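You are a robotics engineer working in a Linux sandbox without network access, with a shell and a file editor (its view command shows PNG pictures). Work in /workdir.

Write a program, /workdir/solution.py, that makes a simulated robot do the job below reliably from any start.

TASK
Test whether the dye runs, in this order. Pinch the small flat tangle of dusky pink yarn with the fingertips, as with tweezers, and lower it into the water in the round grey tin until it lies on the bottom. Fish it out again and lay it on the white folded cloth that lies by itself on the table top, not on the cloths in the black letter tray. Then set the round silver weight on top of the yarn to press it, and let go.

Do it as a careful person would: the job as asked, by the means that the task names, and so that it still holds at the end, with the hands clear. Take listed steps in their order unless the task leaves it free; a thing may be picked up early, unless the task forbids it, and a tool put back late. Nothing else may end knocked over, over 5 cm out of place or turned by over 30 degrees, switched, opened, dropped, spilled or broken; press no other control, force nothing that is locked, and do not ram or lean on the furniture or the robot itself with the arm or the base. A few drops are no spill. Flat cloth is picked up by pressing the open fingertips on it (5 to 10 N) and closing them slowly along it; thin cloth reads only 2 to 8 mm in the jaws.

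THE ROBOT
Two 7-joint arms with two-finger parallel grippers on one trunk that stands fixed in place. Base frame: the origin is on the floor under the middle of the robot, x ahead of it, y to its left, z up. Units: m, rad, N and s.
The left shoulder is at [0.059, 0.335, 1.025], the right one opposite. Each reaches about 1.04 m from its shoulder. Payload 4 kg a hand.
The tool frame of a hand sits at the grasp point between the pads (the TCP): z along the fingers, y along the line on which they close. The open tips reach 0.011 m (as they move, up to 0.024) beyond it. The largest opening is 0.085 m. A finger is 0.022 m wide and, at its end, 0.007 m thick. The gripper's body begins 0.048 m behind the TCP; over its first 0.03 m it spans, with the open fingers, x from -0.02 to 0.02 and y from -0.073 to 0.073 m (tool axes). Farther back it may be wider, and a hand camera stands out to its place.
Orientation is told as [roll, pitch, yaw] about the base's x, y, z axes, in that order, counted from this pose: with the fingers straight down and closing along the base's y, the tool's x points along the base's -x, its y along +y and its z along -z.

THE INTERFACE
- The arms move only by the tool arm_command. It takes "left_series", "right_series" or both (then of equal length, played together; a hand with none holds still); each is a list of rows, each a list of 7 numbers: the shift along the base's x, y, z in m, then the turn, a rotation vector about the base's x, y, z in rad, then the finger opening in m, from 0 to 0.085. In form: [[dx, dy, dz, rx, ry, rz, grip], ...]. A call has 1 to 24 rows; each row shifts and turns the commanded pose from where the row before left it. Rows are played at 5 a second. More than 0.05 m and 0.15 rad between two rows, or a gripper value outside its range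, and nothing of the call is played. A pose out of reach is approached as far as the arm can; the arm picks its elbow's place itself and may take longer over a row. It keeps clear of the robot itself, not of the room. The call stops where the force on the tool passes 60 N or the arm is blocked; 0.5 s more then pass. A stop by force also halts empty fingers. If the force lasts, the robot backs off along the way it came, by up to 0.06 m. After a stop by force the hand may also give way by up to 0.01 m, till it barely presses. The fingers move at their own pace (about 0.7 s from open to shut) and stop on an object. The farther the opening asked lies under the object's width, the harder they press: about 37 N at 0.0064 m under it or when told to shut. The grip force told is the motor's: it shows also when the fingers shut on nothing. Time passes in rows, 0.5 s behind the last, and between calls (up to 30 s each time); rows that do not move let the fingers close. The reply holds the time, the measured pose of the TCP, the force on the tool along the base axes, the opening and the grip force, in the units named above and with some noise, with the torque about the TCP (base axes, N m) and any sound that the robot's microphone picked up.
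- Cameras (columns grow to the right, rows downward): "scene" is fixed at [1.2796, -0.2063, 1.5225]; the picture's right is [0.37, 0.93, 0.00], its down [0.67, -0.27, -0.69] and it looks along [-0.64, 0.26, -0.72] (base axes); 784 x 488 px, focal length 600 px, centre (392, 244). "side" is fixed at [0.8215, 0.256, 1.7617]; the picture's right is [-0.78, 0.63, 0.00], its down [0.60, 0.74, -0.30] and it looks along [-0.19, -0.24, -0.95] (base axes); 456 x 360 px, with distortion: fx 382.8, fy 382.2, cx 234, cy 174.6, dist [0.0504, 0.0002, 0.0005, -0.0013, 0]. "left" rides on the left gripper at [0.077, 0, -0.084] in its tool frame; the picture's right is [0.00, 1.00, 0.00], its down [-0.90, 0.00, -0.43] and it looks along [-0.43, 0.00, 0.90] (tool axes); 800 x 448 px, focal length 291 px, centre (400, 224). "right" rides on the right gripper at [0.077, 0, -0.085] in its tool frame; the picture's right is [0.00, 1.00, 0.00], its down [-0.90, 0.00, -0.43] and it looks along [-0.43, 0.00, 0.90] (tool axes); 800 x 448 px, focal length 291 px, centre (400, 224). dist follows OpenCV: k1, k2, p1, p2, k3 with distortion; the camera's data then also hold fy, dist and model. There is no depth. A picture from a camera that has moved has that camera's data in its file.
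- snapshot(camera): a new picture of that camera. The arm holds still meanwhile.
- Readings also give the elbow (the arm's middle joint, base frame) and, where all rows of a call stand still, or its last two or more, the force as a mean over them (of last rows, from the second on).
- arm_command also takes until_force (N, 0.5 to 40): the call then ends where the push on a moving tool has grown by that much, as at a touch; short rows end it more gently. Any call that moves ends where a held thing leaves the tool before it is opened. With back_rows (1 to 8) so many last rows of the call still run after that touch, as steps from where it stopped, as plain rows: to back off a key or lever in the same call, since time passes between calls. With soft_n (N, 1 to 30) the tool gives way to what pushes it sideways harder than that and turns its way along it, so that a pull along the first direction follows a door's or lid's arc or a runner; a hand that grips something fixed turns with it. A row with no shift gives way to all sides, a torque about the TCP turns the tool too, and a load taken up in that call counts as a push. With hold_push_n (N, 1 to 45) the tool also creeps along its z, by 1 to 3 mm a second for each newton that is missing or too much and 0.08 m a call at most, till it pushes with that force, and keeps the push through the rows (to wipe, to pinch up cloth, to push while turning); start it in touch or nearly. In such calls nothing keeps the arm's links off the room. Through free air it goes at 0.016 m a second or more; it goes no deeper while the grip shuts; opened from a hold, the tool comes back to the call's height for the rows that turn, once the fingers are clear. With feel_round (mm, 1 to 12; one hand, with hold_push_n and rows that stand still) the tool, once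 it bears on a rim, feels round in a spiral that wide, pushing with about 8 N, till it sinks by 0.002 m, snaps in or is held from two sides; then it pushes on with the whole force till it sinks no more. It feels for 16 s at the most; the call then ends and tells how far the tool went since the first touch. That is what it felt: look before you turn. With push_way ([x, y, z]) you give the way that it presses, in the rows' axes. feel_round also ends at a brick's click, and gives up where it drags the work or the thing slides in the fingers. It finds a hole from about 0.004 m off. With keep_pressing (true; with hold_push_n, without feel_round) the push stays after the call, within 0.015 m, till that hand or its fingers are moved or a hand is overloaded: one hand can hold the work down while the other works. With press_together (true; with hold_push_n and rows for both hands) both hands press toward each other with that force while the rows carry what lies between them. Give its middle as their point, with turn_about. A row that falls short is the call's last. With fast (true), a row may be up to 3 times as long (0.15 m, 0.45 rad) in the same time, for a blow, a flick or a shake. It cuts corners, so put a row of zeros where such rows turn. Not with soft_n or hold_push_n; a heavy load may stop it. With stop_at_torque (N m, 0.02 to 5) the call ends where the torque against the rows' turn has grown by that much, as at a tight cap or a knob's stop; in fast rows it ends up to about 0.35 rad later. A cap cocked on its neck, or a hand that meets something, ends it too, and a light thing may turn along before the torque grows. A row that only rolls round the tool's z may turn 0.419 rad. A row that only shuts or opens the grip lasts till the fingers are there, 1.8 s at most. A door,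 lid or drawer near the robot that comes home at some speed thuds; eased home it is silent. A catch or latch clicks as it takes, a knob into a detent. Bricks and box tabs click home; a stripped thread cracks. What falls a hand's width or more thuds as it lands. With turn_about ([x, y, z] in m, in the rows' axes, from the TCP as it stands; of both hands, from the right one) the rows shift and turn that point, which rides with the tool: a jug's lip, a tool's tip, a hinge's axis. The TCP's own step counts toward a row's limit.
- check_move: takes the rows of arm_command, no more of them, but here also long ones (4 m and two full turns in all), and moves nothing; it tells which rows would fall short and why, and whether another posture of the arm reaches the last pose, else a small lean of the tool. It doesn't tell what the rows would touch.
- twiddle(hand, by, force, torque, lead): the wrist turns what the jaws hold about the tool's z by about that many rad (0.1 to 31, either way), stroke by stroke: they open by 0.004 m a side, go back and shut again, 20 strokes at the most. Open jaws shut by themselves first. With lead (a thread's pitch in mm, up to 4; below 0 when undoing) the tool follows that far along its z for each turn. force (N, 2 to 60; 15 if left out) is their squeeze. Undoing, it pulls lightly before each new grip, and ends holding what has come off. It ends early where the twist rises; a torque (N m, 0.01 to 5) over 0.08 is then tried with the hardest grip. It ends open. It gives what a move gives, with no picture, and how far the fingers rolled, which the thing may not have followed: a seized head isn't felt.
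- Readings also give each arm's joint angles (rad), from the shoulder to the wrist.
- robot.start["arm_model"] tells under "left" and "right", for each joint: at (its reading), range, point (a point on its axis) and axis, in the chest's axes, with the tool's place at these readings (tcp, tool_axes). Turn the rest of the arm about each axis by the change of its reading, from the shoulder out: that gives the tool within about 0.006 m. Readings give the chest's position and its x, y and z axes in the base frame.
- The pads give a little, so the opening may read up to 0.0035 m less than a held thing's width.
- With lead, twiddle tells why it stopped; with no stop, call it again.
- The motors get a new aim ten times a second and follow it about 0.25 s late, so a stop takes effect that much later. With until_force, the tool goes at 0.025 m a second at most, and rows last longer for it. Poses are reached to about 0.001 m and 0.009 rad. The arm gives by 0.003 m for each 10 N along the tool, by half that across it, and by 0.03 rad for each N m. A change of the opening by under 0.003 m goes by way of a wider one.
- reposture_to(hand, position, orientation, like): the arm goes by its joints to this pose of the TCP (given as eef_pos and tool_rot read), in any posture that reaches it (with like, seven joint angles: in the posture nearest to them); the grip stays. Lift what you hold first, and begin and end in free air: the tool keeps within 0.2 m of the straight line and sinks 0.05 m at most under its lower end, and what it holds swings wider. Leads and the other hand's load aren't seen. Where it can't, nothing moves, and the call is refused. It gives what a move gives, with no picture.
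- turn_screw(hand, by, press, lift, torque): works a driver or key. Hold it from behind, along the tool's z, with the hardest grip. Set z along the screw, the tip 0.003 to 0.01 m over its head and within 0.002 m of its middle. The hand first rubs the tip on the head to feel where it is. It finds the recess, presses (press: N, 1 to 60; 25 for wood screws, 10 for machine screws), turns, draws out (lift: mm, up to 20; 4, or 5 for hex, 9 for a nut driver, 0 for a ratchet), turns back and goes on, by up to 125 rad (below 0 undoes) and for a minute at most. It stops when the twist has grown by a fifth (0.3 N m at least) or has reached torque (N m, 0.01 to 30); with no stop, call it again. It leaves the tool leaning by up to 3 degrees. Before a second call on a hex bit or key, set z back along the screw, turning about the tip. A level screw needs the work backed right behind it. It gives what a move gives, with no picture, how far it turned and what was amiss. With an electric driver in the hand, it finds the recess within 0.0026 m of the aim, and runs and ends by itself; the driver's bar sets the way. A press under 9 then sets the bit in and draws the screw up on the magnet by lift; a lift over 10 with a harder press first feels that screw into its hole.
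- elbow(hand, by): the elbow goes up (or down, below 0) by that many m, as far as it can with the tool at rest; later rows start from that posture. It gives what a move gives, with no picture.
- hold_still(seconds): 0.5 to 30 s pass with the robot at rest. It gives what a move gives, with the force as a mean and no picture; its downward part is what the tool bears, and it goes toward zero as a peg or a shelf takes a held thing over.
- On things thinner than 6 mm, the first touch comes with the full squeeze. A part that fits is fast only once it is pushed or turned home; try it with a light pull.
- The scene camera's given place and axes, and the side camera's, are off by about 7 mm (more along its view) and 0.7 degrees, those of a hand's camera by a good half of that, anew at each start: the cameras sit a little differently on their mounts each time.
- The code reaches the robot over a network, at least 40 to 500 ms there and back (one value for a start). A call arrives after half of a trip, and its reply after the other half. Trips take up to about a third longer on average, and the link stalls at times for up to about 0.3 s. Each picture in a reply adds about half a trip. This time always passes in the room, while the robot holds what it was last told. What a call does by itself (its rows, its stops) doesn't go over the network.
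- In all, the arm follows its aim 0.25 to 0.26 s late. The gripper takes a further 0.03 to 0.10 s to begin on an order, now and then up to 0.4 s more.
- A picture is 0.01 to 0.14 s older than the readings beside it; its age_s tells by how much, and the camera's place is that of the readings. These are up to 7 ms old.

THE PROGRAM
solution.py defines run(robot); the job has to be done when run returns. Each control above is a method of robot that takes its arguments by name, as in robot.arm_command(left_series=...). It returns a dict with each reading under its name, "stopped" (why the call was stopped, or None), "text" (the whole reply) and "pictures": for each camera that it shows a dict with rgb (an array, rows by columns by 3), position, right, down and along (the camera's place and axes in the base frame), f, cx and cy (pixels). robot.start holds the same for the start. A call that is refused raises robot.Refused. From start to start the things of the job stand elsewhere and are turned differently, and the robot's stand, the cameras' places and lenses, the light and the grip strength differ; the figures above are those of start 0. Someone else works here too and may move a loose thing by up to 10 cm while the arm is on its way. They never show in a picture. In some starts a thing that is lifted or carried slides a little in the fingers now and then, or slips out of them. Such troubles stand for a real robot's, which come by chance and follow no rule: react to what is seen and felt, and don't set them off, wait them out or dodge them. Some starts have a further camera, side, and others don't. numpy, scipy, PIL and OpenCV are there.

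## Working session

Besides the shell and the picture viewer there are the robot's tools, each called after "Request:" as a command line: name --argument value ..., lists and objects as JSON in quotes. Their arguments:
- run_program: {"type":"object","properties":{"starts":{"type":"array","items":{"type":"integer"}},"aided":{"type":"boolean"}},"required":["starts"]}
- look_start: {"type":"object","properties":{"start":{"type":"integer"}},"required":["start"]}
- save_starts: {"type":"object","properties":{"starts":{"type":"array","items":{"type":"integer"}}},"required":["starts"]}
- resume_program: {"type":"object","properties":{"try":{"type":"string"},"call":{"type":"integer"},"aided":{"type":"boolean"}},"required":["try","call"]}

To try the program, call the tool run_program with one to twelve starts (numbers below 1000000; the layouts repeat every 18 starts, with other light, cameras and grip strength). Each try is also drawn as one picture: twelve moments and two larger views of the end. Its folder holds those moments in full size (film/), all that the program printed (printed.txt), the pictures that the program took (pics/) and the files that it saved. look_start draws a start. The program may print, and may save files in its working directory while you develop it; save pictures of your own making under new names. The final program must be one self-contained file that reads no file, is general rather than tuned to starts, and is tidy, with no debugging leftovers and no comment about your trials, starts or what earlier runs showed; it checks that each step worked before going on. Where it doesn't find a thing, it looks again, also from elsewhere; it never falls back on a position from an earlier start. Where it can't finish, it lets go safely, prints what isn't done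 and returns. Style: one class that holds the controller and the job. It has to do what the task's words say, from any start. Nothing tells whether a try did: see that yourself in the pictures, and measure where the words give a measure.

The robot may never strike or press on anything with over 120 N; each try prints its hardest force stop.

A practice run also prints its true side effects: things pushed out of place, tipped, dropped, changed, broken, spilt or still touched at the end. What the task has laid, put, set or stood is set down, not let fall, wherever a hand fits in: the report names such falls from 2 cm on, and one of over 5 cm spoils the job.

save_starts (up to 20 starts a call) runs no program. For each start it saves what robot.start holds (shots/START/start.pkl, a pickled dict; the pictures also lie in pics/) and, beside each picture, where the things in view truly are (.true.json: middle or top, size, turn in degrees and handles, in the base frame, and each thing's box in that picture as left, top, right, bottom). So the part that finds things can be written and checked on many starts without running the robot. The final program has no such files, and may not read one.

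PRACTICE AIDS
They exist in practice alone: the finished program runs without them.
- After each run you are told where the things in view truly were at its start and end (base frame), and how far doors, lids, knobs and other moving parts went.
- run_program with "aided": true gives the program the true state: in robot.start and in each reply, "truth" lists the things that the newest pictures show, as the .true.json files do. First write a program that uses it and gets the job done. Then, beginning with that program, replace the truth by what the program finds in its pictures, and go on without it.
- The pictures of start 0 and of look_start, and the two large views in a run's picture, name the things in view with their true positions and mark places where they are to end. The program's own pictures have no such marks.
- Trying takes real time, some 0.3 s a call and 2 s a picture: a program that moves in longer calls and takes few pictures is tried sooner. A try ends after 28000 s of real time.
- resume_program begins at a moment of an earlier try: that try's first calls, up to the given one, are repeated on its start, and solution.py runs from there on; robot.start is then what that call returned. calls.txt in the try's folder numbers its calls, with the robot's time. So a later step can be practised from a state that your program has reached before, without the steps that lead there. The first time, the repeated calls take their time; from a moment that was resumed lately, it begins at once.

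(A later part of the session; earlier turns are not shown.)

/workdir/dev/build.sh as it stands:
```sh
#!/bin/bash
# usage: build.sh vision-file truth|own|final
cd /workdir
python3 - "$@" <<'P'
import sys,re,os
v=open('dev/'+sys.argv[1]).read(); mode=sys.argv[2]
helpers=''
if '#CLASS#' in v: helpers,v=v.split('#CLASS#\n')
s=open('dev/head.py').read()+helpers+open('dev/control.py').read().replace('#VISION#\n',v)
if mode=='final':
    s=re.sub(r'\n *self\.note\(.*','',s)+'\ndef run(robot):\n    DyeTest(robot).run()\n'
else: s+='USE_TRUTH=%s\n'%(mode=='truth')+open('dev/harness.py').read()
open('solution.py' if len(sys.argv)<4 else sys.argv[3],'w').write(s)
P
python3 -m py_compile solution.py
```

```bash
cd /workdir && cat dev/control.py | head -420
```

```text
class DyeTest:
    """Controller and job.

    A place is (x, y, angle). A step that goes wrong raises RuntimeError and is begun again;
    a thing that cannot be found from any lookout raises LookupError, which ends the job.
    """

    def __init__(self, robot):
        self.robot = robot
        self.state = robot.start
        self.table = TABLE_HEIGHT
        self.steps_done = 0
        self.known = {}          # where each thing was last seen
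        self.held = None         # (hand, name)
        self.pinch = None        # lean and roll at which the held yarn is level, and its overhang ahead
        self.weight_home = None  # the hand's pose where the weight was first picked up
        self.grip = dict.fromkeys(HANDS, OPEN)
        self.aim = {hand: self.position(hand) for hand in HANDS}
        self.mount = dict.fromkeys(HANDS, np.zeros(3))
        self.heading, self.shoulder, self.span, self.hand_length = {}, {}, {}, {}
        chest_axes = np.array(self.state["chest axes"])
        for hand in HANDS:
            arm = self.state["arm_model"][hand]
            points = np.array(arm["point"] + [arm["tcp"]]) @ chest_axes + self.state["chest position"]
            shoulder, elbow, wrist, tcp = points[[1, 3, 5, 7]]
            self.shoulder[hand] = shoulder
            self.span[hand] = np.linalg.norm(elbow - shoulder) + np.linalg.norm(wrist - elbow) - 0.02
            self.hand_length[hand] = np.linalg.norm(tcp - wrist)
            # Headings are counted so that those around zero lie in mid range of the last joint.
            self.heading[hand] = arm["at"][6] * np.sign(arm["axis"][6][2])

    # ---------------------------------------------------------------- moving

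    def position(self, hand):
        return np.array(self.state[hand + "_eef_pos"])

    def axes(self, hand):
        return Rotation.from_euler("xyz", self.state[hand + "_tool_rot"]).as_matrix() * [-1, 1, -1]

    def attitude(self, hand):
        heading, pitch, roll = Rotation.from_matrix(self.axes(hand) * [1, -1, -1]).as_euler("ZYX")
        return np.array([self.heading[hand] + wrap(heading - self.heading[hand]), -pitch, roll])

    def width(self, hand):
        return self.state[hand + "_width"]

    def tip_height(self, hand):
        return self.position(hand)[2] - tip_drop(self.attitude(hand), self.width(hand))

    def bearing(self, hand, place):
        return np.arctan2(place[1] - self.shoulder[hand][1], place[0] - self.shoulder[hand][0])

    def play(self, hand, rows, **options):
        """Play rows of shift and turn; tell whether they ran to their end."""
        for first in range(0, len(rows), 24):
            series = [[*map(float, row), float(self.grip[hand])] for row in rows[first:first + 24]]
            self.state = self.robot.arm_command(**{hand + "_series": series}, **options)
            self.heading[hand] = self.attitude(hand)[0]
            self.follow_aim(hand, np.sum(series, axis=0)[:3])
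            self.check_hold(hand)
            if self.state["stopped"]:
                return False
        return True

    def follow_aim(self, hand, shift):
        """Keep track of the commanded position, from which the next rows are counted."""
        if self.state["stopped"] and np.linalg.norm(shift) > 1e-6:
            shift = shift * ((self.position(hand) - self.aim[hand]) @ shift) / (shift @ shift)
        self.aim[hand] = self.aim[hand] + shift
        if np.linalg.norm(self.aim[hand] - self.position(hand)) > 0.004:
            self.aim[hand] = self.position(hand)

    def move(self, hand, tcp, attitude=None, step=0.04):
        """Go along a straight line, easing in and out."""
        goal = self.attitude(hand) if attitude is None else np.array(attitude)
        for _ in range(3):
            start, shift = self.attitude(hand), tcp - self.aim[hand]
            count = max(np.linalg.norm(shift) / step, np.abs(goal - start).sum() / 0.14, 1)
            shares = np.array([0.35, 0.7] + [1.0] * (int(np.ceil(count)) - 1) + [0.6, 0.25, 0.1])
            shares /= shares.sum()
            way = [tool_axes(start + (goal - start) * s) for s in np.r_[0, np.cumsum(shares)]]
            rows = [[*(shift * share), *Rotation.from_matrix(b @ a.T).as_rotvec()]
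                    for share, a, b in zip(shares, way, way[1:])]
            if not self.play(hand, rows) and "blocked" not in self.state["stopped"]:
                raise RuntimeError("the %s hand was stopped: %s" % (hand, self.state["stopped"]))
            if (np.linalg.norm(tcp - self.position(hand)) < 0.004
                    and np.abs(goal - self.attitude(hand)).max() < 0.03):
                return
        raise RuntimeError("the %s hand did not reach its pose" % hand)

    def rise(self, hand, height):
        """Lift the fingertips straight up to this height, unless they are above it."""
        missing = height - self.tip_height(hand)
        if missing > 0.004:
            self.play(hand, [[0, 0, missing / 6, 0, 0, 0]] * 6)

    def travel(self, hand, tcp, attitude):
        self.rise(hand, self.table + HOVER)
        self.move(hand, tcp, attitude, step=0.025 if self.held else 0.04)

    def lower(self, hand, tcp, force=TOUCH):
        """Feel the way down to this TCP position; tell whether something was touched first."""
        if gap(tcp, self.aim[hand]) > 0.001:
            self.move(hand, np.array([tcp[0], tcp[1], self.aim[hand][2]]))
        shift = tcp - self.aim[hand]
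        count = int(np.clip(np.ceil(abs(shift[2]) / 0.004), 1, 24))
        return not self.play(hand, [[*(shift / count), 0, 0, 0]] * count, until_force=force)

    def set_grip(self, hand, opening):
        self.grip[hand] = opening
        self.play(hand, [[0] * 6])

    def grasp(self, hand, name, widths):
        self.set_grip(hand, SHUT)
        self.state = self.robot.hold_still(seconds=0.5)
        if not widths[0] < self.width(hand) < widths[1]:
            raise RuntimeError("the fingers closed to %.1f mm, not on the %s" % (1000 * self.width(hand), name))
        self.held = (hand, name)

    def release(self, hand, opening):
        self.held = None
        self.set_grip(hand, opening)

    def check_hold(self, hand):
        if self.held and self.held[0] == hand:
            if self.width(hand) < 0.005 or "left the" in str(self.state["stopped"]):
                name, self.held = self.held[1], None
                self.known[name] = np.array([*self.position(hand)[:2], self.attitude(hand)[0]])
                raise RuntimeError("the %s slipped out of the fingers" % name)

    def back_off(self, hand):
        """Take the empty hand up and back a little, so that its camera sees what it has left."""
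        self.rise(hand, self.table + HOVER + 0.015)
        self.grip[hand] = OPEN
        here = self.position(hand)
        self.move(hand, here + 0.035 * UP - 0.03 * level(self.bearing(hand, here)))

    def park(self, hand, lookout=LOOKOUTS[0]):
        """Take the hand up to a lookout, from where its camera sees the front of the table."""
        ahead, aside, lean = lookout
        tcp = np.array([ahead, aside * np.sign(self.shoulder[hand][1]), self.table + LOOKOUT_HEIGHT])
        if self.tip_height(hand) > self.table + 0.2:
            self.untwist(hand, tcp, (0.0, lean, 0.0))
        if np.linalg.norm(tcp - self.position(hand)) > 0.01:
            self.rise(hand, self.table + HOVER)
            self.grip[hand] = OPEN
            self.move(hand, tcp, (0.0, lean, 0.0))

    def untwist(self, hand, tcp, attitude):
        """If the arm is mirrored or twisted, go by its joints to this pose, in the plain posture."""
        joints = np.array(self.state[hand + "_joint angles"])
        if joints[1] < 0 or np.abs(joints[[0, 2, 4]]).max() > 1.5:
            orientation = Rotation.from_matrix(tool_axes(attitude) * [-1, 1, -1]).as_euler("xyz")
            with contextlib.suppress(self.robot.Refused):
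                self.state = self.robot.reposture_to(hand=hand, position=tcp.tolist(),
                                                     orientation=orientation.tolist(), like=PLAIN_POSTURE)
                self.aim[hand], self.heading[hand] = self.position(hand), attitude[0]

    # -------------------------------------------------------------- planning

    def tcp_over(self, place, attitude, tip_height, opening):
        """The TCP position that puts the pinch over a place and the lowest tip at a height."""
        tcp = np.array([place[0], place[1], 0.0]) - PINCH_DEPTH * tool_axes(attitude)[:, 2]
        tcp[2] = tip_height + tip_drop(attitude, opening)
        return tcp

    def reaches(self, hand, place, attitude):
        """Whether the wrist is within the arm's span, from the table up to the hover height."""
        wrist = (self.tcp_over(place, attitude, self.table, YARN_WIDTH)
                 - self.hand_length[hand] * tool_axes(attitude)[:, 2] - self.shoulder[hand])
        return all(np.linalg.norm(wrist + h * UP) < self.span[hand] for h in (0, HOVER + 0.015))

    def least_lean(self, hand, place, heading=None):
        heading = self.bearing(hand, place) if heading is None else heading
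        leans = np.radians(np.arange(0, 66, 2))
        return next((lean for lean in leans if self.reaches(hand, place, (heading, lean, 0))), np.inf)

    def stretch(self, hand, *names):
        """How far the farthest of these things is from the hand's shoulder."""
        return max(gap(self.known[name], self.shoulder[hand]) for name in names)

    def clears_tin(self, tcp, attitude, opening):
        """Whether the hand can come straight down to this pose without meeting the tin's wall."""
        points = tcp + hand_outline(opening) @ tool_axes(attitude).T
        low = points[points[:, 2] < self.table + TIN_HEIGHT + 0.003]
        radii = np.hypot(*(low[:, :2] - self.known["tin"][:2]).T)
        return radii.max() < TIN_RADIUS - 0.007 or radii.min() > TIN_RADIUS + 0.005

    def has_room(self, hand, place, attitude, tip_height, opening):
        tcp = self.tcp_over(place, attitude, tip_height, opening)
        return self.reaches(hand, place, attitude) and self.clears_tin(tcp, attitude, opening)

    def in_tin(self, place):
        return gap(place, self.known["tin"]) < TIN_RADIUS - 0.012

    def inside_cloth(self, place):
        """How far a place lies inside the cloth's edge; below zero outside it."""
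        cloth = self.known["cloth"]
        offset = np.array([place[0] - cloth[0], place[1] - cloth[1], 0.0])
        return min(CLOTH_LENGTH / 2 - abs(offset @ level(cloth[2])),
                   CLOTH_WIDTH / 2 - abs(offset @ level(cloth[2] + np.pi / 2)))

    def yarn_on_cloth(self):
        yarn = self.known["yarn"]
        end = YARN_LENGTH / 2 * level(yarn[2])[:2]
        return min(self.inside_cloth(yarn[:2] + end), self.inside_cloth(yarn[:2] - end)) > 0

    def weight_near_yarn(self):
        return {"yarn", "weight"} <= self.known.keys() and gap(self.known["yarn"], self.known["weight"]) < 0.08

    def support(self, place):
        """The height of the underside of the yarn if it lies at this place."""
        if "tin" in self.known and self.in_tin(place):
            return self.table + AFLOAT
        if "cloth" in self.known and self.inside_cloth(place) > 0:
            return self.table + CLOTH_HEIGHT
        return self.table

    def weight_base(self, place):
        """The height of the underside of the weight if it stands at this place."""
        on_yarn = "yarn" in self.known and gap(place, self.known["yarn"]) < 0.025
        return self.support(place) + YARN_HEIGHT * on_yarn

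    def beside_tin(self):
        yarn = self.known["yarn"]
        return not self.in_tin(yarn) and gap(yarn, self.known["tin"]) < TIN_RADIUS + 0.036

    def pinch_options(self, target, at_hand):
        """All ways (hand, along, skew, attitude) to straddle the yarn, the squarest and easiest first.

        The hand should lean as it will have to at the target. One that is `at_hand` is preferred.
        """
        alongs, skews = np.arange(-2, 3) * 0.012, np.radians(np.arange(-30, 31, 10))
        if self.beside_tin():
            alongs, skews = 1.4 * alongs, 1.7 * skews
        options = []
        for hand in HANDS:
            bearing, lean_needed = self.bearing(hand, self.known["yarn"]), self.least_lean(hand, self.known[target])
            lean_wanted = np.clip(lean_needed, EASY_LEAN, 0.45)
            effort = (10 * self.stretch(hand, "yarn", target) + (max(lean_needed - lean_wanted, 0) / 0.14) ** 2
                      - 3 * (hand == at_hand))
            for along, skew, flip, lean, roll in itertools.product(
                    alongs, skews, (0, np.pi), lean_wanted + np.radians(np.arange(-45, 46, 5)),
                    np.radians([0, -5, 5, -10, 10, -18, 18])):
                turn = wrap(self.known["yarn"][2] + skew + flip - bearing)
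                if abs(turn) < 1.9 and -0.01 < lean < 0.9 and np.isfinite(effort):
                    cost = (effort + (along / 0.012) ** 2 + (skew / 0.17) ** 2 + (roll / 0.07) ** 2
                            + ((lean - lean_wanted) / 0.14) ** 2 + 0.1 * abs(turn))
                    options.append((cost, hand, along, abs(skew), (bearing + turn, lean, roll)))
        return [option[1:] for option in sorted(options)]

    def plan_pinch(self, target, at_hand=None):
        """Choose (hand, place, attitude, opening) for the best pinch that there is room for.

        If the yarn floats too near the wall for a square one, the plan is for the shut fingers on top of it.
        """
        yarn, options = self.known["yarn"], self.pinch_options(target, at_hand)
        adrift = self.in_tin(yarn) and gap(yarn, self.known["tin"]) > 0.015
        for hand, along, skew, attitude in options:
            place, opening = yarn[:2] + along * level(yarn[2])[:2], ASTRIDE + 0.03 * min(skew, 0.5)
            if (not (adrift and max(skew, abs(attitude[2])) > 0.18)
                    and self.has_room(hand, place, attitude, self.support(yarn) - 0.003, opening)):
                return hand, place, attitude, opening
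        place = (0.9 * yarn + 0.1 * self.known["tin"])[:2]
        for hand, _, _, attitude in options if adrift else ():
            if self.has_room(hand, place, attitude, self.table + TIN_FLOOR + 0.003, SHUT):
                return hand, place, attitude, SHUT
        raise RuntimeError("neither hand has a way to the yarn")

    def plan_laying(self, hand, name, shifts):
        """Choose (place, attitude) to lay the held yarn level in the middle of the tin or the cloth."""
        lean, roll, overhang = self.pinch
        middle = self.known[name]
        bearing = self.bearing(hand, middle)
        options = sorted(itertools.product(np.radians(np.arange(-40, 41, 2)), shifts),
                         key=lambda option: (option[0] / 0.1) ** 2 + (option[1] / 0.012) ** 2)
        for change, shift in options:
            attitude = (bearing, lean + change, roll)
            place = middle[:2] + (shift - overhang) * level(bearing)[:2]
            if self.has_room(hand, place, attitude, self.table + TIN_FLOOR, ASTRIDE):
                return place, attitude
        raise RuntimeError("the %s hand has no way to the %s" % (hand, name))

#VISION#
    # --------------------------------------------------------------- looking

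    def picture(self, camera):
        return self.prepare(camera, self.robot.snapshot(camera=camera)["pictures"][camera])

    def detect(self, name, pictures, centre, half):
        finder = getattr(self, "find_" + name)
        return max((finder(picture, centre, half) for picture in pictures), key=lambda found: found[1])

    def spot(self, name, picture):
        """Look for a thing around its last place; note where it is and tell whether it is seen."""
        place, score = self.detect(name, [picture], self.known[name][:2], (NEAR, NEAR))
        if score > 1:
            self.known[name] = place
        return score > 1

    def survey(self, *names):
        """Find things anywhere within reach, going on to further lookouts while one is in doubt."""
        scores = dict.fromkeys(names, 1.0)
        for lookout in LOOKOUTS:
            for hand in HANDS:
                self.park(hand, lookout)
            pictures = [self.picture(hand) for hand in HANDS]
            for name in [name for name in names if scores[name] < BEYOND_DOUBT]:
                place, score = self.detect(name, pictures, *WITHIN_REACH)
                if score > scores[name]:
                    self.known[name], scores[name] = place, score
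            doubtful = [name for name in names if scores[name] < BEYOND_DOUBT]
            if doubtful == ["yarn"] and "weight" in names and self.weight_near_yarn():
                return           # the weight hides it; it is looked at again once that is lifted
            if not doubtful:
                return
        missing = [name for name in names if scores[name] == 1.0]
        if missing:
            raise LookupError("could not find the " + " or the ".join(missing))

    def confirm(self, hand, name, tolerance, picture=None):
        """Look at a thing from where the hand is; tell whether it lies where it was thought to.

        If it is not seen, a hand that holds something stays, and an empty one goes to search for it.
        """
        before = self.known[name]
        if not self.spot(name, picture or self.picture(hand)):
            if not self.held:
                self.survey(name)
                return False
            if not self.spot(name, self.picture(OTHER[hand])):
                raise RuntimeError("the %s is not to be seen" % name)
        turned = abs(wrap(self.known[name][2] - before[2], np.pi)) if name == "yarn" else 0.0
        return gap(before, self.known[name]) < tolerance and turned < 0.15

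    # --------------------------------------------------------------- the job

    def approach_yarn(self, target):
        """Bring a hand over the yarn, look at it from there, and give the plan for that hand."""
        plan = self.plan_pinch(target)
        for _ in range(TRIES):
            hand, place, attitude, _ = plan
            self.park(OTHER[hand])
            self.grip[hand] = OPEN
            self.travel(hand, self.tcp_over(place, attitude, self.table + HOVER + 0.01, OPEN), attitude)
            picture = self.picture(hand)
            if gap(place, self.known["tin"]) < 0.25:
                self.spot("tin", picture)
            steady = self.confirm(hand, "yarn", 0.012, picture)
            plan = self.plan_pinch(target, at_hand=hand)
            if steady and plan[0] == hand:
                _, place, attitude, self.grip[hand] = plan
                self.move(hand, self.tcp_over(place, attitude, self.table + HOVER, self.grip[hand]), attitude)
                return plan
        raise RuntimeError("the yarn is not seen in the same place twice")

    def drag_yarn(self, hand, place, attitude):
        """Hold the floating yarn down under the shut fingertips and draw it to the middle of the tin."""
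        self.lower(hand, self.tcp_over(place, attitude, self.table - 0.01, SHUT))
        self.note("drag", self.tip_height(hand) - self.table, np.degrees(attitude))
        if self.tip_height(hand) < self.table + TIN_HEIGHT - 0.01:
            way = (self.known["tin"] - self.known["yarn"]) * [1, 1, 0]
            self.play(hand, [[*(way / 12), 0, 0, 0]] * 12, hold_push_n=4, push_way=[0, 0, -1])
            self.known["yarn"] = self.known["yarn"] + way

    def ease_off_wall(self, hand, place, attitude):
        """Draw the yarn from the tin's outside between the loose fingers, lest closing them lever the tin away."""
        offset, way = place - self.known["tin"][:2], level(attitude[0] + np.pi / 2)
        way = way * np.sign(way[:2] @ offset)
        distance = min(TIN_RADIUS + 0.015 - way[:2] @ offset, 0.045)
        self.note("drag ease", distance, way, np.degrees(attitude))
        if distance > 0 and way[0] > -0.3:       # never toward the table's front edge
            self.set_grip(hand, 0.044)
            self.move(hand, self.aim[hand] + distance * way, step=0.006)

    def set_yarn_aside(self, hand):
        """Lay the held yarn on the open table between the tin and the cloth; if it is on edge, tip it over."""
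        lean, roll, overhang = self.pinch
        tin, cloth = self.known["tin"], self.known["cloth"]
        way = (cloth - tin) * [1, 1, 0] / gap(cloth, tin)
        middle = tin + 2 * TIN_RADIUS * way
        heading = self.bearing(hand, middle)
        place = middle - overhang * level(heading)
        attitude = (heading, np.clip(self.least_lean(hand, place), lean, 1.1), roll)
        self.travel(hand, self.tcp_over(place, attitude, self.table + HOVER, PINCHED), attitude)
        self.lower(hand, self.tcp_over(place, attitude, self.table - 0.01, PINCHED))
        width = self.width(hand)
        self.note("drag aside", width, self.pinch, self.tip_height(hand) - self.table)
        self.release(hand, width + 0.024)
        if width < ON_EDGE:
            self.play(hand, [[0, 0, 0.016, 0, 0, 0]] + [[*(0.004 * way), 0, 0, 0]] * 11)
        self.known["yarn"] = np.array([*middle[:2], heading])

    def straddle_yarn(self, hand, place, attitude, opening, sink):
        """Lower the fingertips on both sides of the yarn, to what it lies on or `sink` under it in the water."""
        yarn = self.known["yarn"]
        base = self.support(yarn)
        if self.in_tin(yarn):
            touched = self.lower(hand, self.tcp_over(place, attitude, base - sink, PINCHED))
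            if touched and self.tip_height(hand) > base + 0.004:
                raise RuntimeError("the hand met something above the floating yarn")
        else:
            if not self.lower(hand, self.tcp_over(place, attitude, self.table - 0.02, opening)):
                raise RuntimeError("no surface was felt beside the yarn")
            near_cloth = self.inside_cloth(yarn) > -0.05
            if self.tip_height(hand) > base + 0.008 + 0.004 * near_cloth:
                raise RuntimeError("the fingertips met something above the yarn's underside")
            if not near_cloth:
                self.table = self.tip_height(hand)
            # The tips swing forward as they close, so they must start a little higher.
            room = max(tip_drop(attitude, PINCHED) - tip_drop(attitude, opening), 0.0) + 0.001
            self.play(hand, [[0, 0, room, 0, 0, 0]])
        if self.spot("yarn", self.picture(hand)) and gap(yarn, self.known["yarn"]) > 0.016:
            raise RuntimeError("the yarn no longer lies between the fingertips")
        self.known["yarn"] = yarn

    def pinch_yarn(self, target, sink):
        """Take the yarn in the fingertips and lift it; give the hand that holds it.
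```

```bash
cd /workdir && sed -n 420,640p dev/control.py
```

```text
        A yarn that lies against the tin's wall or stands on its edge is first laid flat in the open.
        """
        for _ in range(TRIES):
            hand, place, attitude, opening = self.approach_yarn(target)
            if opening == SHUT:
                self.drag_yarn(hand, place, attitude)
            else:
                self.straddle_yarn(hand, place, attitude, opening, sink)
                if self.beside_tin():
                    self.ease_off_wall(hand, place, attitude)
                self.grasp(hand, "yarn", (0.006, 0.042))
                self.pinch = (*attitude[1:], (self.known["yarn"][:2] - place) @ level(attitude[0])[:2])
                self.rise(hand, self.table + HOVER)
                if self.width(hand) > ON_EDGE and not self.beside_tin():
                    return hand
                self.set_yarn_aside(hand)
            self.rise(hand, self.table + HOVER)
        raise RuntimeError("the yarn could not be laid flat in the open")

    def bring_yarn(self, hand, name, shifts, highest):
        """Carry the yarn over the tin or the cloth and lower it until it touches; give its slant.

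        A touch with the fingertips above `highest` is on something else, and leads to a new look.
        """
        for _ in range(TRIES):
            place, attitude = self.plan_laying(hand, name, shifts)
            above = self.tcp_over(place, attitude, self.table + HOVER, PINCHED)
            self.travel(hand, above - 0.02 * level(attitude[0]), attitude)
            if not self.confirm(hand, name, 0.02):
                continue
            place, attitude = self.plan_laying(hand, name, shifts)
            self.move(hand, self.tcp_over(place, attitude, self.table + HOVER, PINCHED), attitude)
            if not self.lower(hand, self.tcp_over(place, attitude, self.table - 0.01, PINCHED)):
                raise RuntimeError("nothing was felt under the yarn")
            if self.tip_height(hand) < highest:
                lean, _, overhang = self.pinch
                self.known["yarn"] = np.array([*(place + overhang * level(attitude[0])[:2]), attitude[0]])
                return abs(attitude[1] - lean)
        raise RuntimeError("the yarn could not be brought down to the " + name)

    def let_go_of_yarn(self, hand, name):
        """Open, back off, and look at the yarn and at the tin or cloth that it was left in or on."""
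        self.release(hand, ASTRIDE - 0.002)
        self.back_off(hand)
        picture = self.picture(hand)
        unseen = [thing for thing in ("yarn", name) if not self.spot(thing, picture)]
        if unseen:
            self.survey(*unseen)

    def dip_yarn(self):
        hand = self.pinch_yarn("tin", sink=-0.001)
        floor = self.table + TIN_FLOOR
        slant = self.bring_yarn(hand, "tin", (0, -0.01, 0.01, -0.018, 0.018), highest=floor + 0.03)
        self.state = self.robot.hold_still(seconds=3)
        self.check_hold(hand)
        lies_flat = self.tip_height(hand) < floor + 0.009 and slant < 0.1
        self.note("bottom", self.tip_height(hand) - floor, slant, self.truth("yarn"))
        self.let_go_of_yarn(hand, "tin")
        if not self.in_tin(self.known["yarn"]):
            raise RuntimeError("the yarn is not in the tin")
        if not lies_flat:
            raise RuntimeError("the yarn did not lie flat on the bottom")

    def lay_yarn(self):
        hand = self.pinch_yarn("cloth", sink=0.003)
        self.state = self.robot.hold_still(seconds=1.5)      # let it drip before it is carried off
        self.bring_yarn(hand, "cloth", (0, -0.01, -0.02, -0.03), highest=self.table + CLOTH_HEIGHT + 0.02)
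        self.let_go_of_yarn(hand, "cloth")
        if not self.yarn_on_cloth():
            raise RuntimeError("the yarn does not lie wholly on the cloth")

    def lift_weight(self, hand):
        """Take the weight by its knob; give the lean and the TCP's height above its underside."""
        self.park(OTHER[hand])
        for _ in range(TRIES):
            weight = self.known["weight"]
            lean = max(EASY_LEAN, self.least_lean(hand, weight), self.least_lean(hand, self.known["yarn"]))
            if not np.isfinite(lean):
                raise RuntimeError("the weight or the yarn is out of reach")
            attitude = (self.bearing(hand, weight), lean + 0.02, 0.0)
            # Hold the camera straight over the weight, unless that takes a longer reach.
            above = self.tcp_over(weight, attitude, self.table + HOVER + 0.025, OPEN)
            too_far = (above + tool_axes(attitude) @ CAMERA_PLACE - weight * [1, 1, 0]) @ level(attitude[0])
            self.grip[hand] = OPEN
            self.travel(hand, above - max(too_far, 0.0) * level(attitude[0]), attitude)
            if self.confirm(hand, "weight", 0.015):
                break
        else:
            raise RuntimeError("the weight is not seen in the same place twice")
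        weight = self.known["weight"]
        base = self.weight_base(weight)
        self.grip[hand] = 0.044
        # The tips straddle the knob and feel for the dome, then back off it to close.
        tcp = np.array([*weight[:2], base + KNOB_HEIGHT]) - KNOB_DEPTH * tool_axes(attitude)[:, 2]
        self.move(hand, np.array([*tcp[:2], self.aim[hand][2]]))
        if not self.lower(hand, tcp - 0.03 * UP):
            raise RuntimeError("the weight was not felt under the fingers")
        self.note("dome", self.tip_height(hand) - base, lean)
        self.play(hand, [[0, 0, 0.009, 0, 0, 0]])
        self.grasp(hand, "weight", (0.007, 0.024))
        self.weight_home = self.weight_home or (self.position(hand), attitude)
        hang = self.position(hand)[2] - base
        self.move(hand, np.array([*self.position(hand)[:2], self.table + WEIGHT_CARRY + hang]), step=0.012)
        return attitude[1], hang

    def carry_weight(self, hand, tcp, attitude):
        """Carry the weight low over the table, going sideways only in front of what stands at the back."""
        front, back = self.known["yarn"][0], max(self.position(hand), tcp, key=lambda point: point[0])
        if back[0] > front + 0.06:
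            corner = np.array([front + 0.01, back[1], tcp[2]])
            self.move(hand, corner, (self.bearing(hand, corner), attitude[1], 0.0), step=0.025)
        self.move(hand, tcp, attitude, step=0.025)

    def press_yarn(self):
        hand = min(HANDS, key=lambda hand: self.stretch(hand, "weight", "yarn"))
        lean, hang = self.lift_weight(hand)
        height = self.table + WEIGHT_CARRY + hang
        for _ in range(TRIES):
            yarn = self.known["yarn"]
            heading = self.bearing(hand, yarn)
            attitude = (heading, max(lean, self.least_lean(hand, yarn)), 0.0)
            if not np.isfinite(attitude[1]):
                raise RuntimeError("the yarn is out of reach")
            behind = KNOB_DEPTH * np.sin(attitude[1]) * level(heading)
            aside = 0.085 * np.sign(self.shoulder[hand][1]) * level(heading + np.pi / 2) - 0.03 * level(heading)
            self.carry_weight(hand, np.array([*yarn[:2], height]) - behind + aside, attitude)
            if self.confirm(hand, "yarn", 0.02):
                break
        else:
            raise RuntimeError("the yarn is not seen in the same place twice")
        if not self.yarn_on_cloth():
            raise RuntimeError("the yarn no longer lies on the cloth")
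        yarn = self.known["yarn"]
        above = np.array([*yarn[:2], height]) - behind
        self.move(hand, above, attitude, step=0.02)
        if not self.lower(hand, above - (WEIGHT_CARRY + 0.01) * UP, force=4.0):
            raise RuntimeError("nothing was felt under the weight")
        self.note("set", self.position(hand)[2] - hang - self.table)
        self.known["weight"] = yarn
        self.release(hand, 0.04)
        self.back_off(hand)
        picture = self.picture(hand)
        if not (self.spot("weight", picture) and self.weight_covers_yarn(picture)):
            raise RuntimeError("the weight does not sit on the middle of the yarn")
        self.survey("weight")
        if gap(self.known["weight"], yarn) > 0.035:
            raise RuntimeError("the weight did not stay on the yarn")

    def put_back(self):
        """Carry what is held, if anything is, to a safe place: the yarn aside, the weight to where it stood."""
        if not self.held:
            return
        hand, name = self.held
        if name == "yarn":
            self.set_yarn_aside(hand)
        else:
            tcp, attitude = self.weight_home
            self.carry_weight(hand, tcp + WEIGHT_CARRY * UP, attitude)

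    def let_go(self):
        """Set down what is held, if anything is, and open fingers that have shut on something."""
        if self.held:
            hand = self.held[0]
            self.lower(hand, self.position(hand) - (self.tip_height(hand) - self.table + 0.005) * UP)
        for hand in HANDS:
            low = self.tip_height(hand) < self.table + HOVER - 0.01
            if self.held and self.held[0] == hand or low and self.grip[hand] == SHUT and self.width(hand) > 0.003:
                self.release(hand, min(self.width(hand) + 0.024, OPEN))

    def get_clear(self):
        for hand in HANDS:
            self.park(hand)

    def withdraw(self):
        """Leave both hands empty at their lookouts, as far as that can be done."""
        for action in (self.put_back, self.let_go, self.get_clear):
            try:
                action()
            except (RuntimeError, self.robot.Refused) as trouble:
                print("While getting clear:", trouble)

    def work(self, steps):
        first_pictures = {hand: self.prepare(hand, self.robot.start["pictures"][hand]) for hand in HANDS}
        for hand in HANDS:
            self.park(hand)
            self.calibrate(hand, [self.picture(hand), first_pictures[hand]])
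        for _ in range(ROUNDS):
            try:
                self.survey("tin", "weight", "yarn", "cloth")
                if self.steps_done == 2 and not self.yarn_on_cloth() and not self.weight_near_yarn():
                    self.steps_done = 1
                for step in steps[self.steps_done:]:
                    step()
                    self.steps_done += 1
                return
            except (RuntimeError, self.robot.Refused) as setback:
                print("Setback:", setback)
                self.withdraw()

    def run(self):
        steps = (self.dip_yarn, self.lay_yarn, self.press_yarn)
        try:
            self.work(steps)
        except (LookupError, RuntimeError, self.robot.Refused) as trouble:
            print("Giving up:", trouble)
        self.withdraw()
        undone = STEP_NAMES[self.steps_done:]
        print("Not done: " + "; ".join(undone) + "." if undone else "Done: the dipped yarn lies on the cloth under the weight.")
```

```bash
cd /workdir && cat dev/vision1.py; cat dev/harness.py; cat dev/sab.py; cat dev/sab.sh
```

```text
def project(camera, points):
    """The pixels at which a camera shows points of the base frame; far outside if behind it."""
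    rays = points - camera["position"]
    depth = np.maximum(rays @ camera["along"], 1e-3)
    x, y = rays @ camera["right"] / depth, rays @ camera["down"] / depth
    if camera.get("dist") is not None:
        k1, k2, p1, p2, k3 = (list(camera["dist"]) + [0.0] * 5)[:5]
        r2 = np.minimum(x * x + y * y, 2.0)
        radial = 1 + r2 * (k1 + r2 * (k2 + r2 * k3))
        x, y = (x * radial + 2 * p1 * x * y + p2 * (r2 + 2 * x * x),
                y * radial + 2 * p2 * x * y + p1 * (r2 + 2 * y * y))
    pixels = np.stack([camera["f"] * x + camera["cx"], camera.get("fy", camera["f"]) * y + camera["cy"]], -1)
    return np.clip(pixels - 0.5, -9000, 9000).astype(np.float32)


def sample(image, pixels):
    return cv2.remap(image, pixels[..., 0], pixels[..., 1], cv2.INTER_LINEAR)


def grid(centre, half, cell):
    """The x and y of a grid's cells: rows run along x, columns along y."""
    steps = [cell * np.arange(-int(h / cell), int(h / cell) + 1) for h in half]
    return np.stack(np.meshgrid(centre[0] + steps[0], centre[1] + steps[1], indexing="ij"), -1)


def top_view(picture, cells, height):
    """The picture as seen from straight above on a level plane, and which cells of it count."""
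    pixels = project(picture, np.dstack([cells, np.full(cells.shape[:2], height)]))
    seen = sample(picture["free"], pixels) > 0.99
    image = picture["image"]
    if seen.any():
        pixels_per_cell = np.median(np.linalg.norm(np.gradient(pixels, axis=1), axis=-1)[seen])
        image = cv2.GaussianBlur(image, (0, 0), max(0.4 * pixels_per_cell, 0.3))
    seen = cv2.erode(seen.astype(np.float32), np.ones((5, 5)))
    return sample(image, pixels), seen


def box_corners(xs, ys, zs):
    return np.array(list(itertools.product(xs, ys, zs)))


def palest(colours):
    """The usual colour of the palest fifth of these pixels."""
    light = colours.min(1)
    return np.median(colours[light >= np.percentile(light, 80)], axis=0) + 1


def ramp(values, low, high):
    return np.clip((values - low) / (high - low), 0, 1)


def average(values, kernel, factors=1.0):
    """The mean of the values around each cell, weighted by the kernel."""
    kernel = np.float32(factors * kernel / kernel.sum())
    return cv2.filter2D(np.float32(values), -1, kernel, borderType=cv2.BORDER_CONSTANT)


def seen_average(values, seen, kernel):
    return average(values * seen, kernel) / np.maximum(average(seen, kernel), 0.1)


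def pinkness(image):
    """How much each cell has the yarn's colour: dusky, reddish, and neither brown nor bright red."""
    red, green, blue = np.moveaxis(np.log(cv2.GaussianBlur(image, (0, 0), 0.7) + 0.06), -1, 0)
    tint = red - green - np.maximum(green - blue, 0) - 0.5 * np.maximum(blue - green - 0.08, 0)
    return ramp(tint, 0.03, 0.1) * ramp(red - green, 0.62, 0.48) * ramp(green, -0.15, -0.3)


def edge_field(image, seen, faint):
    """Edges as complex numbers: the size nears 1 on a clear edge, the phase is twice its direction."""
    logs = cv2.GaussianBlur(np.log(image + 0.1), (0, 0), 0.7)
    slope = (np.gradient(logs, axis=0) + 1j * np.gradient(logs, axis=1)).astype(np.complex64)
    square = (slope ** 2).mean(2)
    return seen * square / (np.abs(square) + faint ** 2)


def ring(inner, outer, cell):
    """A kernel that covers the ring between two radii."""
    radii = np.linalg.norm(grid((0, 0), (outer + 2 * cell,) * 2, cell), axis=-1)
    return np.exp(-0.5 * ((radii - np.clip(radii, inner, outer)) / (0.6 * cell)) ** 2)


def ring_match(field, seen, inner, outer, cell, facing=None):
    """How well the edges around each cell run along a ring, or the part of it that faces one way,
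    and how much of that is seen."""
    kernel = ring(inner, outer, cell)
    angles = np.angle(grid((0, 0), (outer + 2 * cell,) * 2, cell) @ [1, 1j])
    if facing is not None:
        kernel = kernel * np.maximum(np.cos(angles - facing), 0)
    match = average(field.real, kernel, np.cos(2 * angles)) + average(field.imag, kernel, np.sin(2 * angles))
    return match, average(seen, kernel)


def oblong_match(across, white, plain, seen, cell):
    """How well a cloth, lengthwise along the rows, fits around each cell.

    `across` is positive on edges that cross that direction and negative on those that follow it.
    """
    sides, shares = [], []
    for axis, sign, size, other in ((0, 1, CLOTH_LENGTH, CLOTH_WIDTH), (1, -1, CLOTH_WIDTH, CLOTH_LENGTH)):
        run, play = [1, 1], [1, 1]
        run[axis], play[axis] = int(0.9 * other / cell) | 1, 3
        edge = cv2.GaussianBlur(cv2.dilate(np.float32(np.maximum(sign * across, 0)), np.ones(play)), (3, 3), 0)
        edge, beside, share = (cv2.blur(layer, run, borderType=cv2.BORDER_CONSTANT) for layer in (edge, white, seen))
        bare = 0.35 + 0.65 * ramp(beside / np.maximum(share, 0.05), 0.3, 0.8)
        for way in (-1, 1):
            steps = way * round(size / 2 / cell)
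            sides.append(np.roll(edge, -steps, axis) * np.roll(bare, -steps - 4 * way, axis))
            shares.append(np.roll(share, -steps, axis))
    outline = np.sqrt(np.abs(np.multiply(sides, shares))).sum(0) / np.maximum(np.sum(shares, axis=0), 2.4)
    inside = (int((CLOTH_WIDTH - 0.04) / cell) | 1, int((CLOTH_LENGTH - 0.04) / cell) | 1)
    return outline ** 2 * ramp(cv2.blur(plain, inside) / np.maximum(cv2.blur(seen, inside), 0.1), 0.6, 0.92)


def peak(score, cells):
    """The place of the highest score, between cells, and that score."""
    i, j = np.unravel_index(score[1:-1, 1:-1].argmax(), np.subtract(score.shape, 2))
    near, place = score[i:i + 3, j:j + 3], cells[i + 1, j + 1]
    for (a, b), neighbour in ((near[::2, 1], cells[i + 2, j + 1]), (near[1, ::2], cells[i + 1, j + 2])):
        offset = (b - a) / max(4 * near[1, 1] - 2 * (a + b), 1e-9)
        place = place + np.clip(offset, -1, 1) * (neighbour - cells[i + 1, j + 1])
    return place, float(near[1, 1])


#CLASS#
    # ---------------------------------------------------------------- seeing

    def calibrate(self, hand, pictures):
        """Find how the hand's camera sits on its mount from where it sees the open fingertips."""
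        brightest = np.max([cv2.GaussianBlur(p["image"].mean(2), (0, 0), 1) for p in pictures], axis=0)
        camera, shifts = pictures[-1], grid((0, 0), (40, 40), 1)
        rows, targets = [], []
        for side in (-1, 1):
            inner, outer, tip = side * OPEN / 2, side * (OPEN / 2 + PAD_THICKNESS), tip_reach(OPEN)
            corners = np.array([(-1, inner, tip - 0.02), (-1, inner, tip), (1, inner, tip), (1, outer, tip),
                                (1, outer, tip - 0.007)]) * [PAD_HALF_WIDTH, 1, 1]
            corners = camera["tcp"] + corners @ camera["axes"].T
            outline = project(camera, corners)
            contrast = 0.0
            for a, b in zip(outline, outline[1:]):
                outward = side * np.array([b[1] - a[1], a[0] - b[0]]) / np.linalg.norm(b - a)
                for point in np.linspace(a, b, 12)[2:-2]:
                    out, into = (sample(brightest, np.float32(point + shifts + k * outward)) for k in (1.5, -1.5))
                    contrast = contrast + (out - into) / (out + into + 0.1) / 32
            if contrast.max() < 0.1:
                return
            # The camera lies on the ray that leaves the fingertip's corner the way it is seen.
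            shift = shifts[np.unravel_index(contrast.argmax(), contrast.shape)] / camera["f"]
            x, y, depth = (corners[2] - camera["position"]) @ camera["frame"]
            rows += [(-1, 0, x / depth + shift[0]), (0, -1, y / depth + shift[1])]
            targets += [shift[0] * depth, shift[1] * depth]
            self.note("contrast", contrast.max())
        self.mount[hand] = self.mount[hand] + np.linalg.lstsq(np.array(rows), targets, rcond=None)[0]

    def prepare(self, camera, picture):
        """Add to a picture its colours relative to the white table and a mask of what the hand hides."""
        picture = dict(picture, camera=camera)
        picture["frame"] = np.column_stack([picture["right"], picture["down"], picture["along"]])
        rgb = picture["rgb"].astype(np.float32)
        cast = palest(rgb[rgb.max(2) < 250])
        picture["image"] = rgb / (cast * palest(rgb.reshape(-1, 3)).mean() / cast.mean())
        hidden = np.zeros(rgb.shape[:2], np.uint8)
        if camera in HANDS:
            picture.update(position=picture["position"] + picture["frame"] @ self.mount[camera],
                           tcp=self.position(camera), axes=self.axes(camera))
            for body in self.bodies_in_view(camera):
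                cv2.fillConvexPoly(hidden, cv2.convexHull(project(picture, body).astype(np.int32)), 1)
        picture["free"] = 1 - cv2.dilate(hidden, np.ones((9, 9))).astype(np.float32)
        return picture

    def bodies_in_view(self, hand):
        """Corner points of the fingers, their links, the palm and what is held, in the base frame."""
        half, tip = self.width(hand) / 2, tip_reach(self.width(hand))
        bodies = [box_corners((-0.02, 0.02), (-0.05, 0.05), (-0.048, -0.07))]
        for side in (-1, 1):
            pad = box_corners((-0.012, 0.012), (half, half + 0.013), (tip, tip - 0.045))
            link = np.r_[box_corners((-0.018, 0.018), (half, half + 0.02), (tip - 0.04,)),
                         box_corners((-0.02, 0.02), (0.005, 0.07), (-0.058,))]
            bodies += [pad * [1, side, 1], link * [1, side, 1]]
        bodies = [self.position(hand) + body @ self.axes(hand).T for body in bodies]
        if self.held and self.held[0] == hand:
            if self.held[1] == "yarn":
                body = box_corners((-0.062, 0.062), (-0.017, 0.017), (-0.008, 0.012))
            else:
                rim = np.array([WEIGHT_RADIUS * level(a) for a in np.linspace(0, 2 * np.pi, 24)])
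                body = np.r_[rim - KNOB_HEIGHT * UP, 0.9 * rim - 0.028 * UP, 0.3 * rim]
            turn = Rotation.from_euler("z", self.attitude(hand)[0]).as_matrix()
            bodies.append(self.position(hand) + 0.015 * self.axes(hand)[:, 2] + body @ turn.T)
        return bodies

    # Each finder gives a place within `half` of `centre`, and a score that is over 1 if it is sure.

    def find_tin(self, picture, centre, half):
        """The tin: a sharp circle of its radius at the height of its rim, with a grey wall inside."""
        cell = 0.002
        cells = grid(centre, np.add(half, TIN_RADIUS), cell)
        image, seen = top_view(picture, cells, self.table + TIN_HEIGHT)
        rim, share = ring_match(edge_field(image, seen, 0.04), seen, TIN_RADIUS - 0.002, TIN_RADIUS, cell)
        grey = ramp(image.max(2), 0.8, 0.6) * ramp(image.max(2), 0.08, 0.16)
        wall = seen_average(grey, seen, ring(TIN_RADIUS - 0.008, TIN_RADIUS - 0.003, cell))
        place, score = peak(rim / np.maximum(share, 0.6) * ramp(wall, 0.2, 0.6), cells)
        return np.array([*place, 0.0]), score / 0.6

    def find_weight(self, picture, centre, half):
        """The weight: a round, restless, grey patch of mirror images with white around it."""
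        cell = 0.002
        cells = grid(centre, np.add(half, 0.05), cell)
        image, seen = top_view(picture, cells, self.table + 0.015)
        field = edge_field(image, seen, 0.05)
        arcs = [ring_match(field, seen, 0.02, 0.034, cell, facing)[0] for facing in np.arange(6) * np.pi / 3]
        middle, whole = ring(0, 0.022, cell), ring(0, 0.03, cell)
        one_way = np.hypot(average(field.real, whole), average(field.imag, whole))
        red, green, blue = np.moveaxis(np.log(image + 0.06), -1, 0)
        reddish = red - green - np.abs(green - blue) > 0.08
        brightness = average(image.mean(2), middle)
        place, score = peak(np.mean(arcs, axis=0) * ramp(np.min(arcs, axis=0), 0.0, 0.1)
                            * ramp(cv2.erode(average(np.abs(field), ring(0, 0.01, cell)), np.ones((7, 7))), 0.18, 0.4)
                            * ramp(one_way, 0.42, 0.25)
                            * ramp(brightness, 0.9, 0.78) * ramp(brightness, 0.18, 0.3)
                            * ramp(average(reddish, whole), 0.2, 0.08)
                            * ramp(seen_average(image.min(2) > 0.55, seen, ring(0.042, 0.055, cell)), 0.3, 0.6),
                            cells)
        if score > 0.05 and picture["position"][2] < self.table + 0.35:
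            place = self.find_knob(picture, place)
        return np.array([*place, 0.0]), score / 0.18

    def find_knob(self, picture, middle):
        """The weight's knob from close by: a light ring on the darker dome, off its middle if it is tilted."""
        cell = 0.0005
        cells = grid(middle, (0.038, 0.038), cell)
        image, seen = top_view(picture, cells, self.weight_base(middle) + KNOB_HEIGHT)
        field = edge_field(image, seen, 0.04)
        light = ramp(image.mean(2), 0.4, 0.62) * ramp(image.mean(2), 1.08, 0.95)
        score = (ring_match(field, seen, 0.004, 0.0055, cell)[0] + ring_match(field, seen, 0.0075, 0.0085, cell)[0]
                 + 0.5 * (average(light, ring(0.0058, 0.007, cell)) - average(light, ring(0.0095, 0.0115, cell))))
        return peak(score - 10 * np.linalg.norm(cells - middle, axis=-1), cells)[0]

    def find_yarn(self, picture, centre, half):
        """The yarn: a pink oval of its size with no pink around it."""
        cell = 0.002
        cells = grid(centre, np.add(half, YARN_LENGTH / 2), cell)
        image, seen = top_view(picture, cells, self.table + 0.012)
        pink = pinkness(image) * seen
        offsets = grid((0, 0), (0.07, 0.07), cell) @ [1, 1j]
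        found = []
        for angle in np.radians(np.arange(0, 180, 15)):
            local = offsets * np.exp(-1j * angle)
            oval, wider = (np.hypot(local.real / (YARN_LENGTH / 2 + more), local.imag / (YARN_WIDTH / 2 + more)) < 1
                           for more in (0, 0.016))
            found.append((*peak(average(pink, oval) - average(pink, wider & ~oval), cells), angle))
        place, score, angle = max(found, key=lambda option: option[1])
        # Measure it finely at its own height, by the outline of its pink strands.
        cells = grid(place, (0.07, 0.07), 0.001)
        image, seen = top_view(picture, cells, self.support(place) + 0.008)
        local = (cells - place) @ [1, 1j] * np.exp(-1j * angle)
        strands = (pinkness(image) * seen > 0.5) & (np.hypot(local.real / 0.066, local.imag / 0.032) < 1)
        _, labels = cv2.connectedComponents(cv2.morphologyEx(np.uint8(strands), cv2.MORPH_CLOSE, np.ones((5, 5))))
        solid = np.uint8((labels > 0) & (np.bincount(labels.ravel())[labels] > 150))
        if not solid.any():
            return None, 0.0
        points = cells[cv2.fillConvexPoly(solid, cv2.convexHull(cv2.findNonZero(solid)), 1) > 0]
        spreads, directions = np.linalg.eigh(np.cov(points.T))
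        width, length = 4 * np.sqrt(np.abs(spreads))
        self.note("size", length, width)
        may_lean = "tin" in self.known and gap(place, self.known["tin"]) < TIN_RADIUS + YARN_LENGTH / 2
        if not (0.07 - 0.02 * may_lean < length < 0.12 + 0.02 * may_lean and 0.014 < width < 0.055):
            return None, 0.0
        return np.array([*points.mean(0), np.arctan2(directions[1, 1], directions[0, 1])]), score / 0.35

    def find_cloth(self, picture, centre, half):
        """The cloth: a plain white oblong of its size, whose faint edges have bare table beside them."""
        cells = grid(centre, np.add(half, 0.14), 0.002)
        image, seen = top_view(picture, cells, self.table + 0.008)
        for name in ("yarn", "weight"):
            if name in self.known and not (self.held and self.held[1] == name):
                seen[np.linalg.norm(cells - self.known[name][:2], axis=-1) < 0.055] = 0
        field = edge_field(image, seen, 0.012)
        white = seen * ramp(image.min(2), 0.5, 0.7)
        layers = np.float32(np.dstack([field.real, field.imag, white, white * (np.abs(field) < 0.5), seen]))
        layers = cv2.blur(layers, (2, 2))
        found = []
        for angle in np.radians(np.arange(0, 180, 3)):
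            turn = np.array([level(angle)[:2], level(angle + np.pi / 2)[:2]])
            turned = centre + grid((0, 0), np.abs(turn) @ half + 0.14, 0.004) @ turn
            pixels = np.float32((turned - cells[0, 0]) / 0.002 + 0.5)[..., ::-1]
            cosine, sine, *others = (sample(layer, pixels) for layer in np.moveaxis(layers, -1, 0).copy())
            score = oblong_match(cosine * np.cos(2 * angle) + sine * np.sin(2 * angle), *others, 0.004)
            place, score = peak(score * (np.abs(turned - centre) <= half).all(-1), turned)
            found.append((np.array([*place, angle]), score / 0.45))
        return max(found, key=lambda option: option[1])

    def weight_covers_yarn(self, picture):
        """Whether the weight stands where the yarn's middle was, and only the yarn's ends show around it."""
        weight, yarn = self.known["weight"], self.known["yarn"]
        offset = (weight - yarn)[:2] @ [1, 1j] * np.exp(-1j * yarn[2])
        cells = grid(weight, (0.11, 0.11), 0.001)
        image, seen = top_view(picture, cells, self.support(yarn) + 0.008)
        radii = np.linalg.norm(cells - weight[:2], axis=-1)[pinkness(image) * seen > 0.5]
        close, far = np.histogram(radii, (WEIGHT_RADIUS, 0.07, 0.11))[0]
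        self.note("covers", offset.real, offset.imag, close, far)
        return abs(offset.real) < 0.018 and abs(offset.imag) < 0.01 and close > 60 + 2 * far


import pickle, traceback
NAMES={'yarn tangle':'yarn','striped tin':'tin','folded cotton':'cloth','pattern weight':'weight'}
class Spy:
    def __init__(s,robot):
        s.r=robot; s.start=robot.start; s.Refused=robot.Refused; s.truth={}; s.lines=[]; s.take(robot.start)
    def take(s,r):
        for t in r.get('truth') or []:
            if t['name'] in NAMES: s.truth[NAMES[t['name']]]=t
    def __getattr__(s,n):
        f=getattr(s.r,n)
        def g(**k):
            r=f(**k); s.take(r)
            if n=='arm_command':
                h='left' if 'left_series' in k else 'right'
                short=[v for kk,v in r.items() if 'out of reach' in kk]
                s.lines.append('%s t%.1f n%d %s %s F%s w%.4f g%.0f q%s %s %s'%(h[0],r['time'],len(k[h+'_series']),k.get('until_force',''),r[h+'_eef_pos'],r[h+'_wrist_force'],r[h+'_width'],r[h+'_grip_force'],str(np.round(r[h+'_joint angles'],1).tolist()).replace(' ','')+' e%.2f'%r[h+'_elbow'][2],(r['stopped'] or '').split('; the commanded')[0].replace('the force on the tool changed by as much as was asked','touch')[:110],('SHORT %s'%short if short else '')+''.join(' SOUND %s'%v for kk,v in r.items() if 'sound' in kk or 'heard' in kk)))
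            elif n=='reposture_to': s.lines.append('PRINT reposture %s'%r[k['hand']+'_joint angles'])
            return r
        return g
class Dev(DyeTest):
    def __init__(s,robot):
        super().__init__(robot); s.pics=[]; s.cases=[]
    def note(s,*a):
        s.robot.lines.append('NOTE '+' '.join(x if isinstance(x,str) else str(np.round(x,4)) for x in a))
    def picture(s,camera):
        p=super().picture(camera); p['id']=len(s.pics)
        q={k:v for k,v in p.items() if k in('position','right','down','along','f','cx','cy','fy','dist','camera','tcp','axes','opening','held','id')}
        if camera in HANDS: q['mount']=s.mount[camera].copy()
        q['opening']=s.width(camera); q['held']=s.held
        q['png']=cv2.imencode('.png',p['rgb'])[1]; q['truth']=dict(s.robot.truth); q['time']=s.state['time']; s.pics.append(q)
        s.note('pic',str(p['id']),camera,*['%s %s y%s t%s'%(n,t['centre'],t['yaw'],t['tilt']) for n,t in s.robot.truth.items() if n in('yarn','weight')])
        return p
    def truth(s,n):
        t=s.robot.truth.get(n); return '%s %s t%s'%(n,t['centre'],t['tilt']) if t else ''
    def detect(s,name,pictures,centre,half):
        got,sc=super().detect(name,pictures,centre,half); t=s.robot.truth.get(name); true=None
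        if t is not None:
            true=np.array([*t['centre'][:2],np.radians(t['yaw']+(90 if name=='yarn' else 0))])
        s.cases.append(dict(name=name,ids=[p['id'] for p in pictures],centre=centre,half=half,got=got,score=sc,true=true,known=dict(s.known),table=s.table,step=s.steps_done))
        if got is not None and true is not None: s.note('det',name,'%.2f'%sc,'err',np.round(1000*(got[:2]-true[:2]),1),np.degrees(wrap(got[2]-true[2],np.pi)).round() if name in('yarn','cloth') else '')
        else: s.note('det',name,'%.2f'%sc,'none' if got is None else got)
        return got,sc
def run(robot):
    spy=Spy(robot); job=Dev(spy)
    import builtins
    globals()['print']=lambda *a:(builtins.print(*a),spy.lines.append('PRINT '+' '.join(map(str,a))))
    try: job.run()
    except Exception: print(traceback.format_exc()[-600:])
    open('trace.txt','w').write('\n'.join(spy.lines)+'\n')
    st={k:v for k,v in robot.start.items() if k!='text'}
    pickle.dump(dict(start=st,table=job.table,known=job.known,pics=job.pics,cases=job.cases),open('log.pkl','wb'))
ROUNDS=NW+NY+8
class Sab(Dev):
    def setup(s):
        s.rng=np.random.default_rng(int(abs(s.position('left')[0])*1e4)+SEED); s.nw=NW; s.ny=NY
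    def lift_weight(s,hand):
        lean,hang=super().lift_weight(hand)
        s.note('lifted',s.width(hand),s.truth('weight'),s.position(hand)+KNOB_DEPTH*s.axes(hand)[:,2])
        if s.nw>0:
            s.nw-=1; y,c=s.known['yarn'],s.known['cloth']; k=s.nw%3
            if k==0:
                a=max([c[2]+i*np.pi/2 for i in range(4)],key=lambda a:level(a)@level(s.rng.uniform(.7,1.9))); half=CLOTH_LENGTH/2 if abs(np.sin(a-c[2]))<.5 else CLOTH_WIDTH/2
                p=c[:2]+(half+s.rng.uniform(0,.02))*level(a)[:2]
            elif k==1: p=y[:2]+s.rng.choice([-1,1])*s.rng.uniform(.018,.04)*level(y[2]+np.pi/2)[:2]+s.rng.uniform(-.02,.02)*level(y[2])[:2]
            else: p=y[:2]+s.rng.uniform(.045,.07)*level(y[2]+(np.pi if np.cos(y[2])<0 else 0))[:2]
            s.move(hand,np.array([*p,s.position(hand)[2]]),(s.bearing(hand,p),max(lean,s.least_lean(hand,p)),0),step=.025)
            s.release(hand,.05); raise RuntimeError('~w%d'%k)
        return lean,hang
    def pinch_yarn(s,target,sink):
        hand=super().pinch_yarn(target,sink); pinch=s.pinch
        if s.ny>0 and (s.steps_done==1 or s.ny>NY/2):
            s.ny-=1; t=s.known['tin']; d=s.rng.uniform(*DIST); p=t[:2]+d*level(s.rng.uniform(.9,1.9))[:2]
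            att=(s.bearing(hand,p)+s.rng.uniform(-.2,1.0),pinch[0],pinch[1])
            s.travel(hand,s.tcp_over(p,att,s.table+HOVER,PINCHED),att); s.release(hand,.05); s.known['yarn']=np.array([*p,att[0]]); raise RuntimeError('~y%.3f'%d)
        return hand
def run(robot):
    spy=Spy(robot); job=Sab(spy); job.setup()
    import builtins
    globals()['print']=lambda *a:(None if 'Setback' in a[0] else builtins.print(*a),spy.lines.append('PRINT '+' '.join(map(str,a))))
    try: job.run()
    except Exception: print(traceback.format_exc()[-600:])
    open('trace.txt','w').write('\n'.join(spy.lines)+'\n')
    st={k:v for k,v in robot.start.items() if k!='text'}
    pickle.dump(dict(start=st,table=job.table,known=job.known,pics=job.pics,cases=job.cases),open('log.pkl','wb'))
#!/bin/bash
cd /workdir/dev; ./build.sh vision1.py own; echo "NW=$1; NY=$2; SEED=${3:-0}; DIST=(${4:-.04,.115})" >> ../solution.py; cat sab.py >> ../solution.py
```

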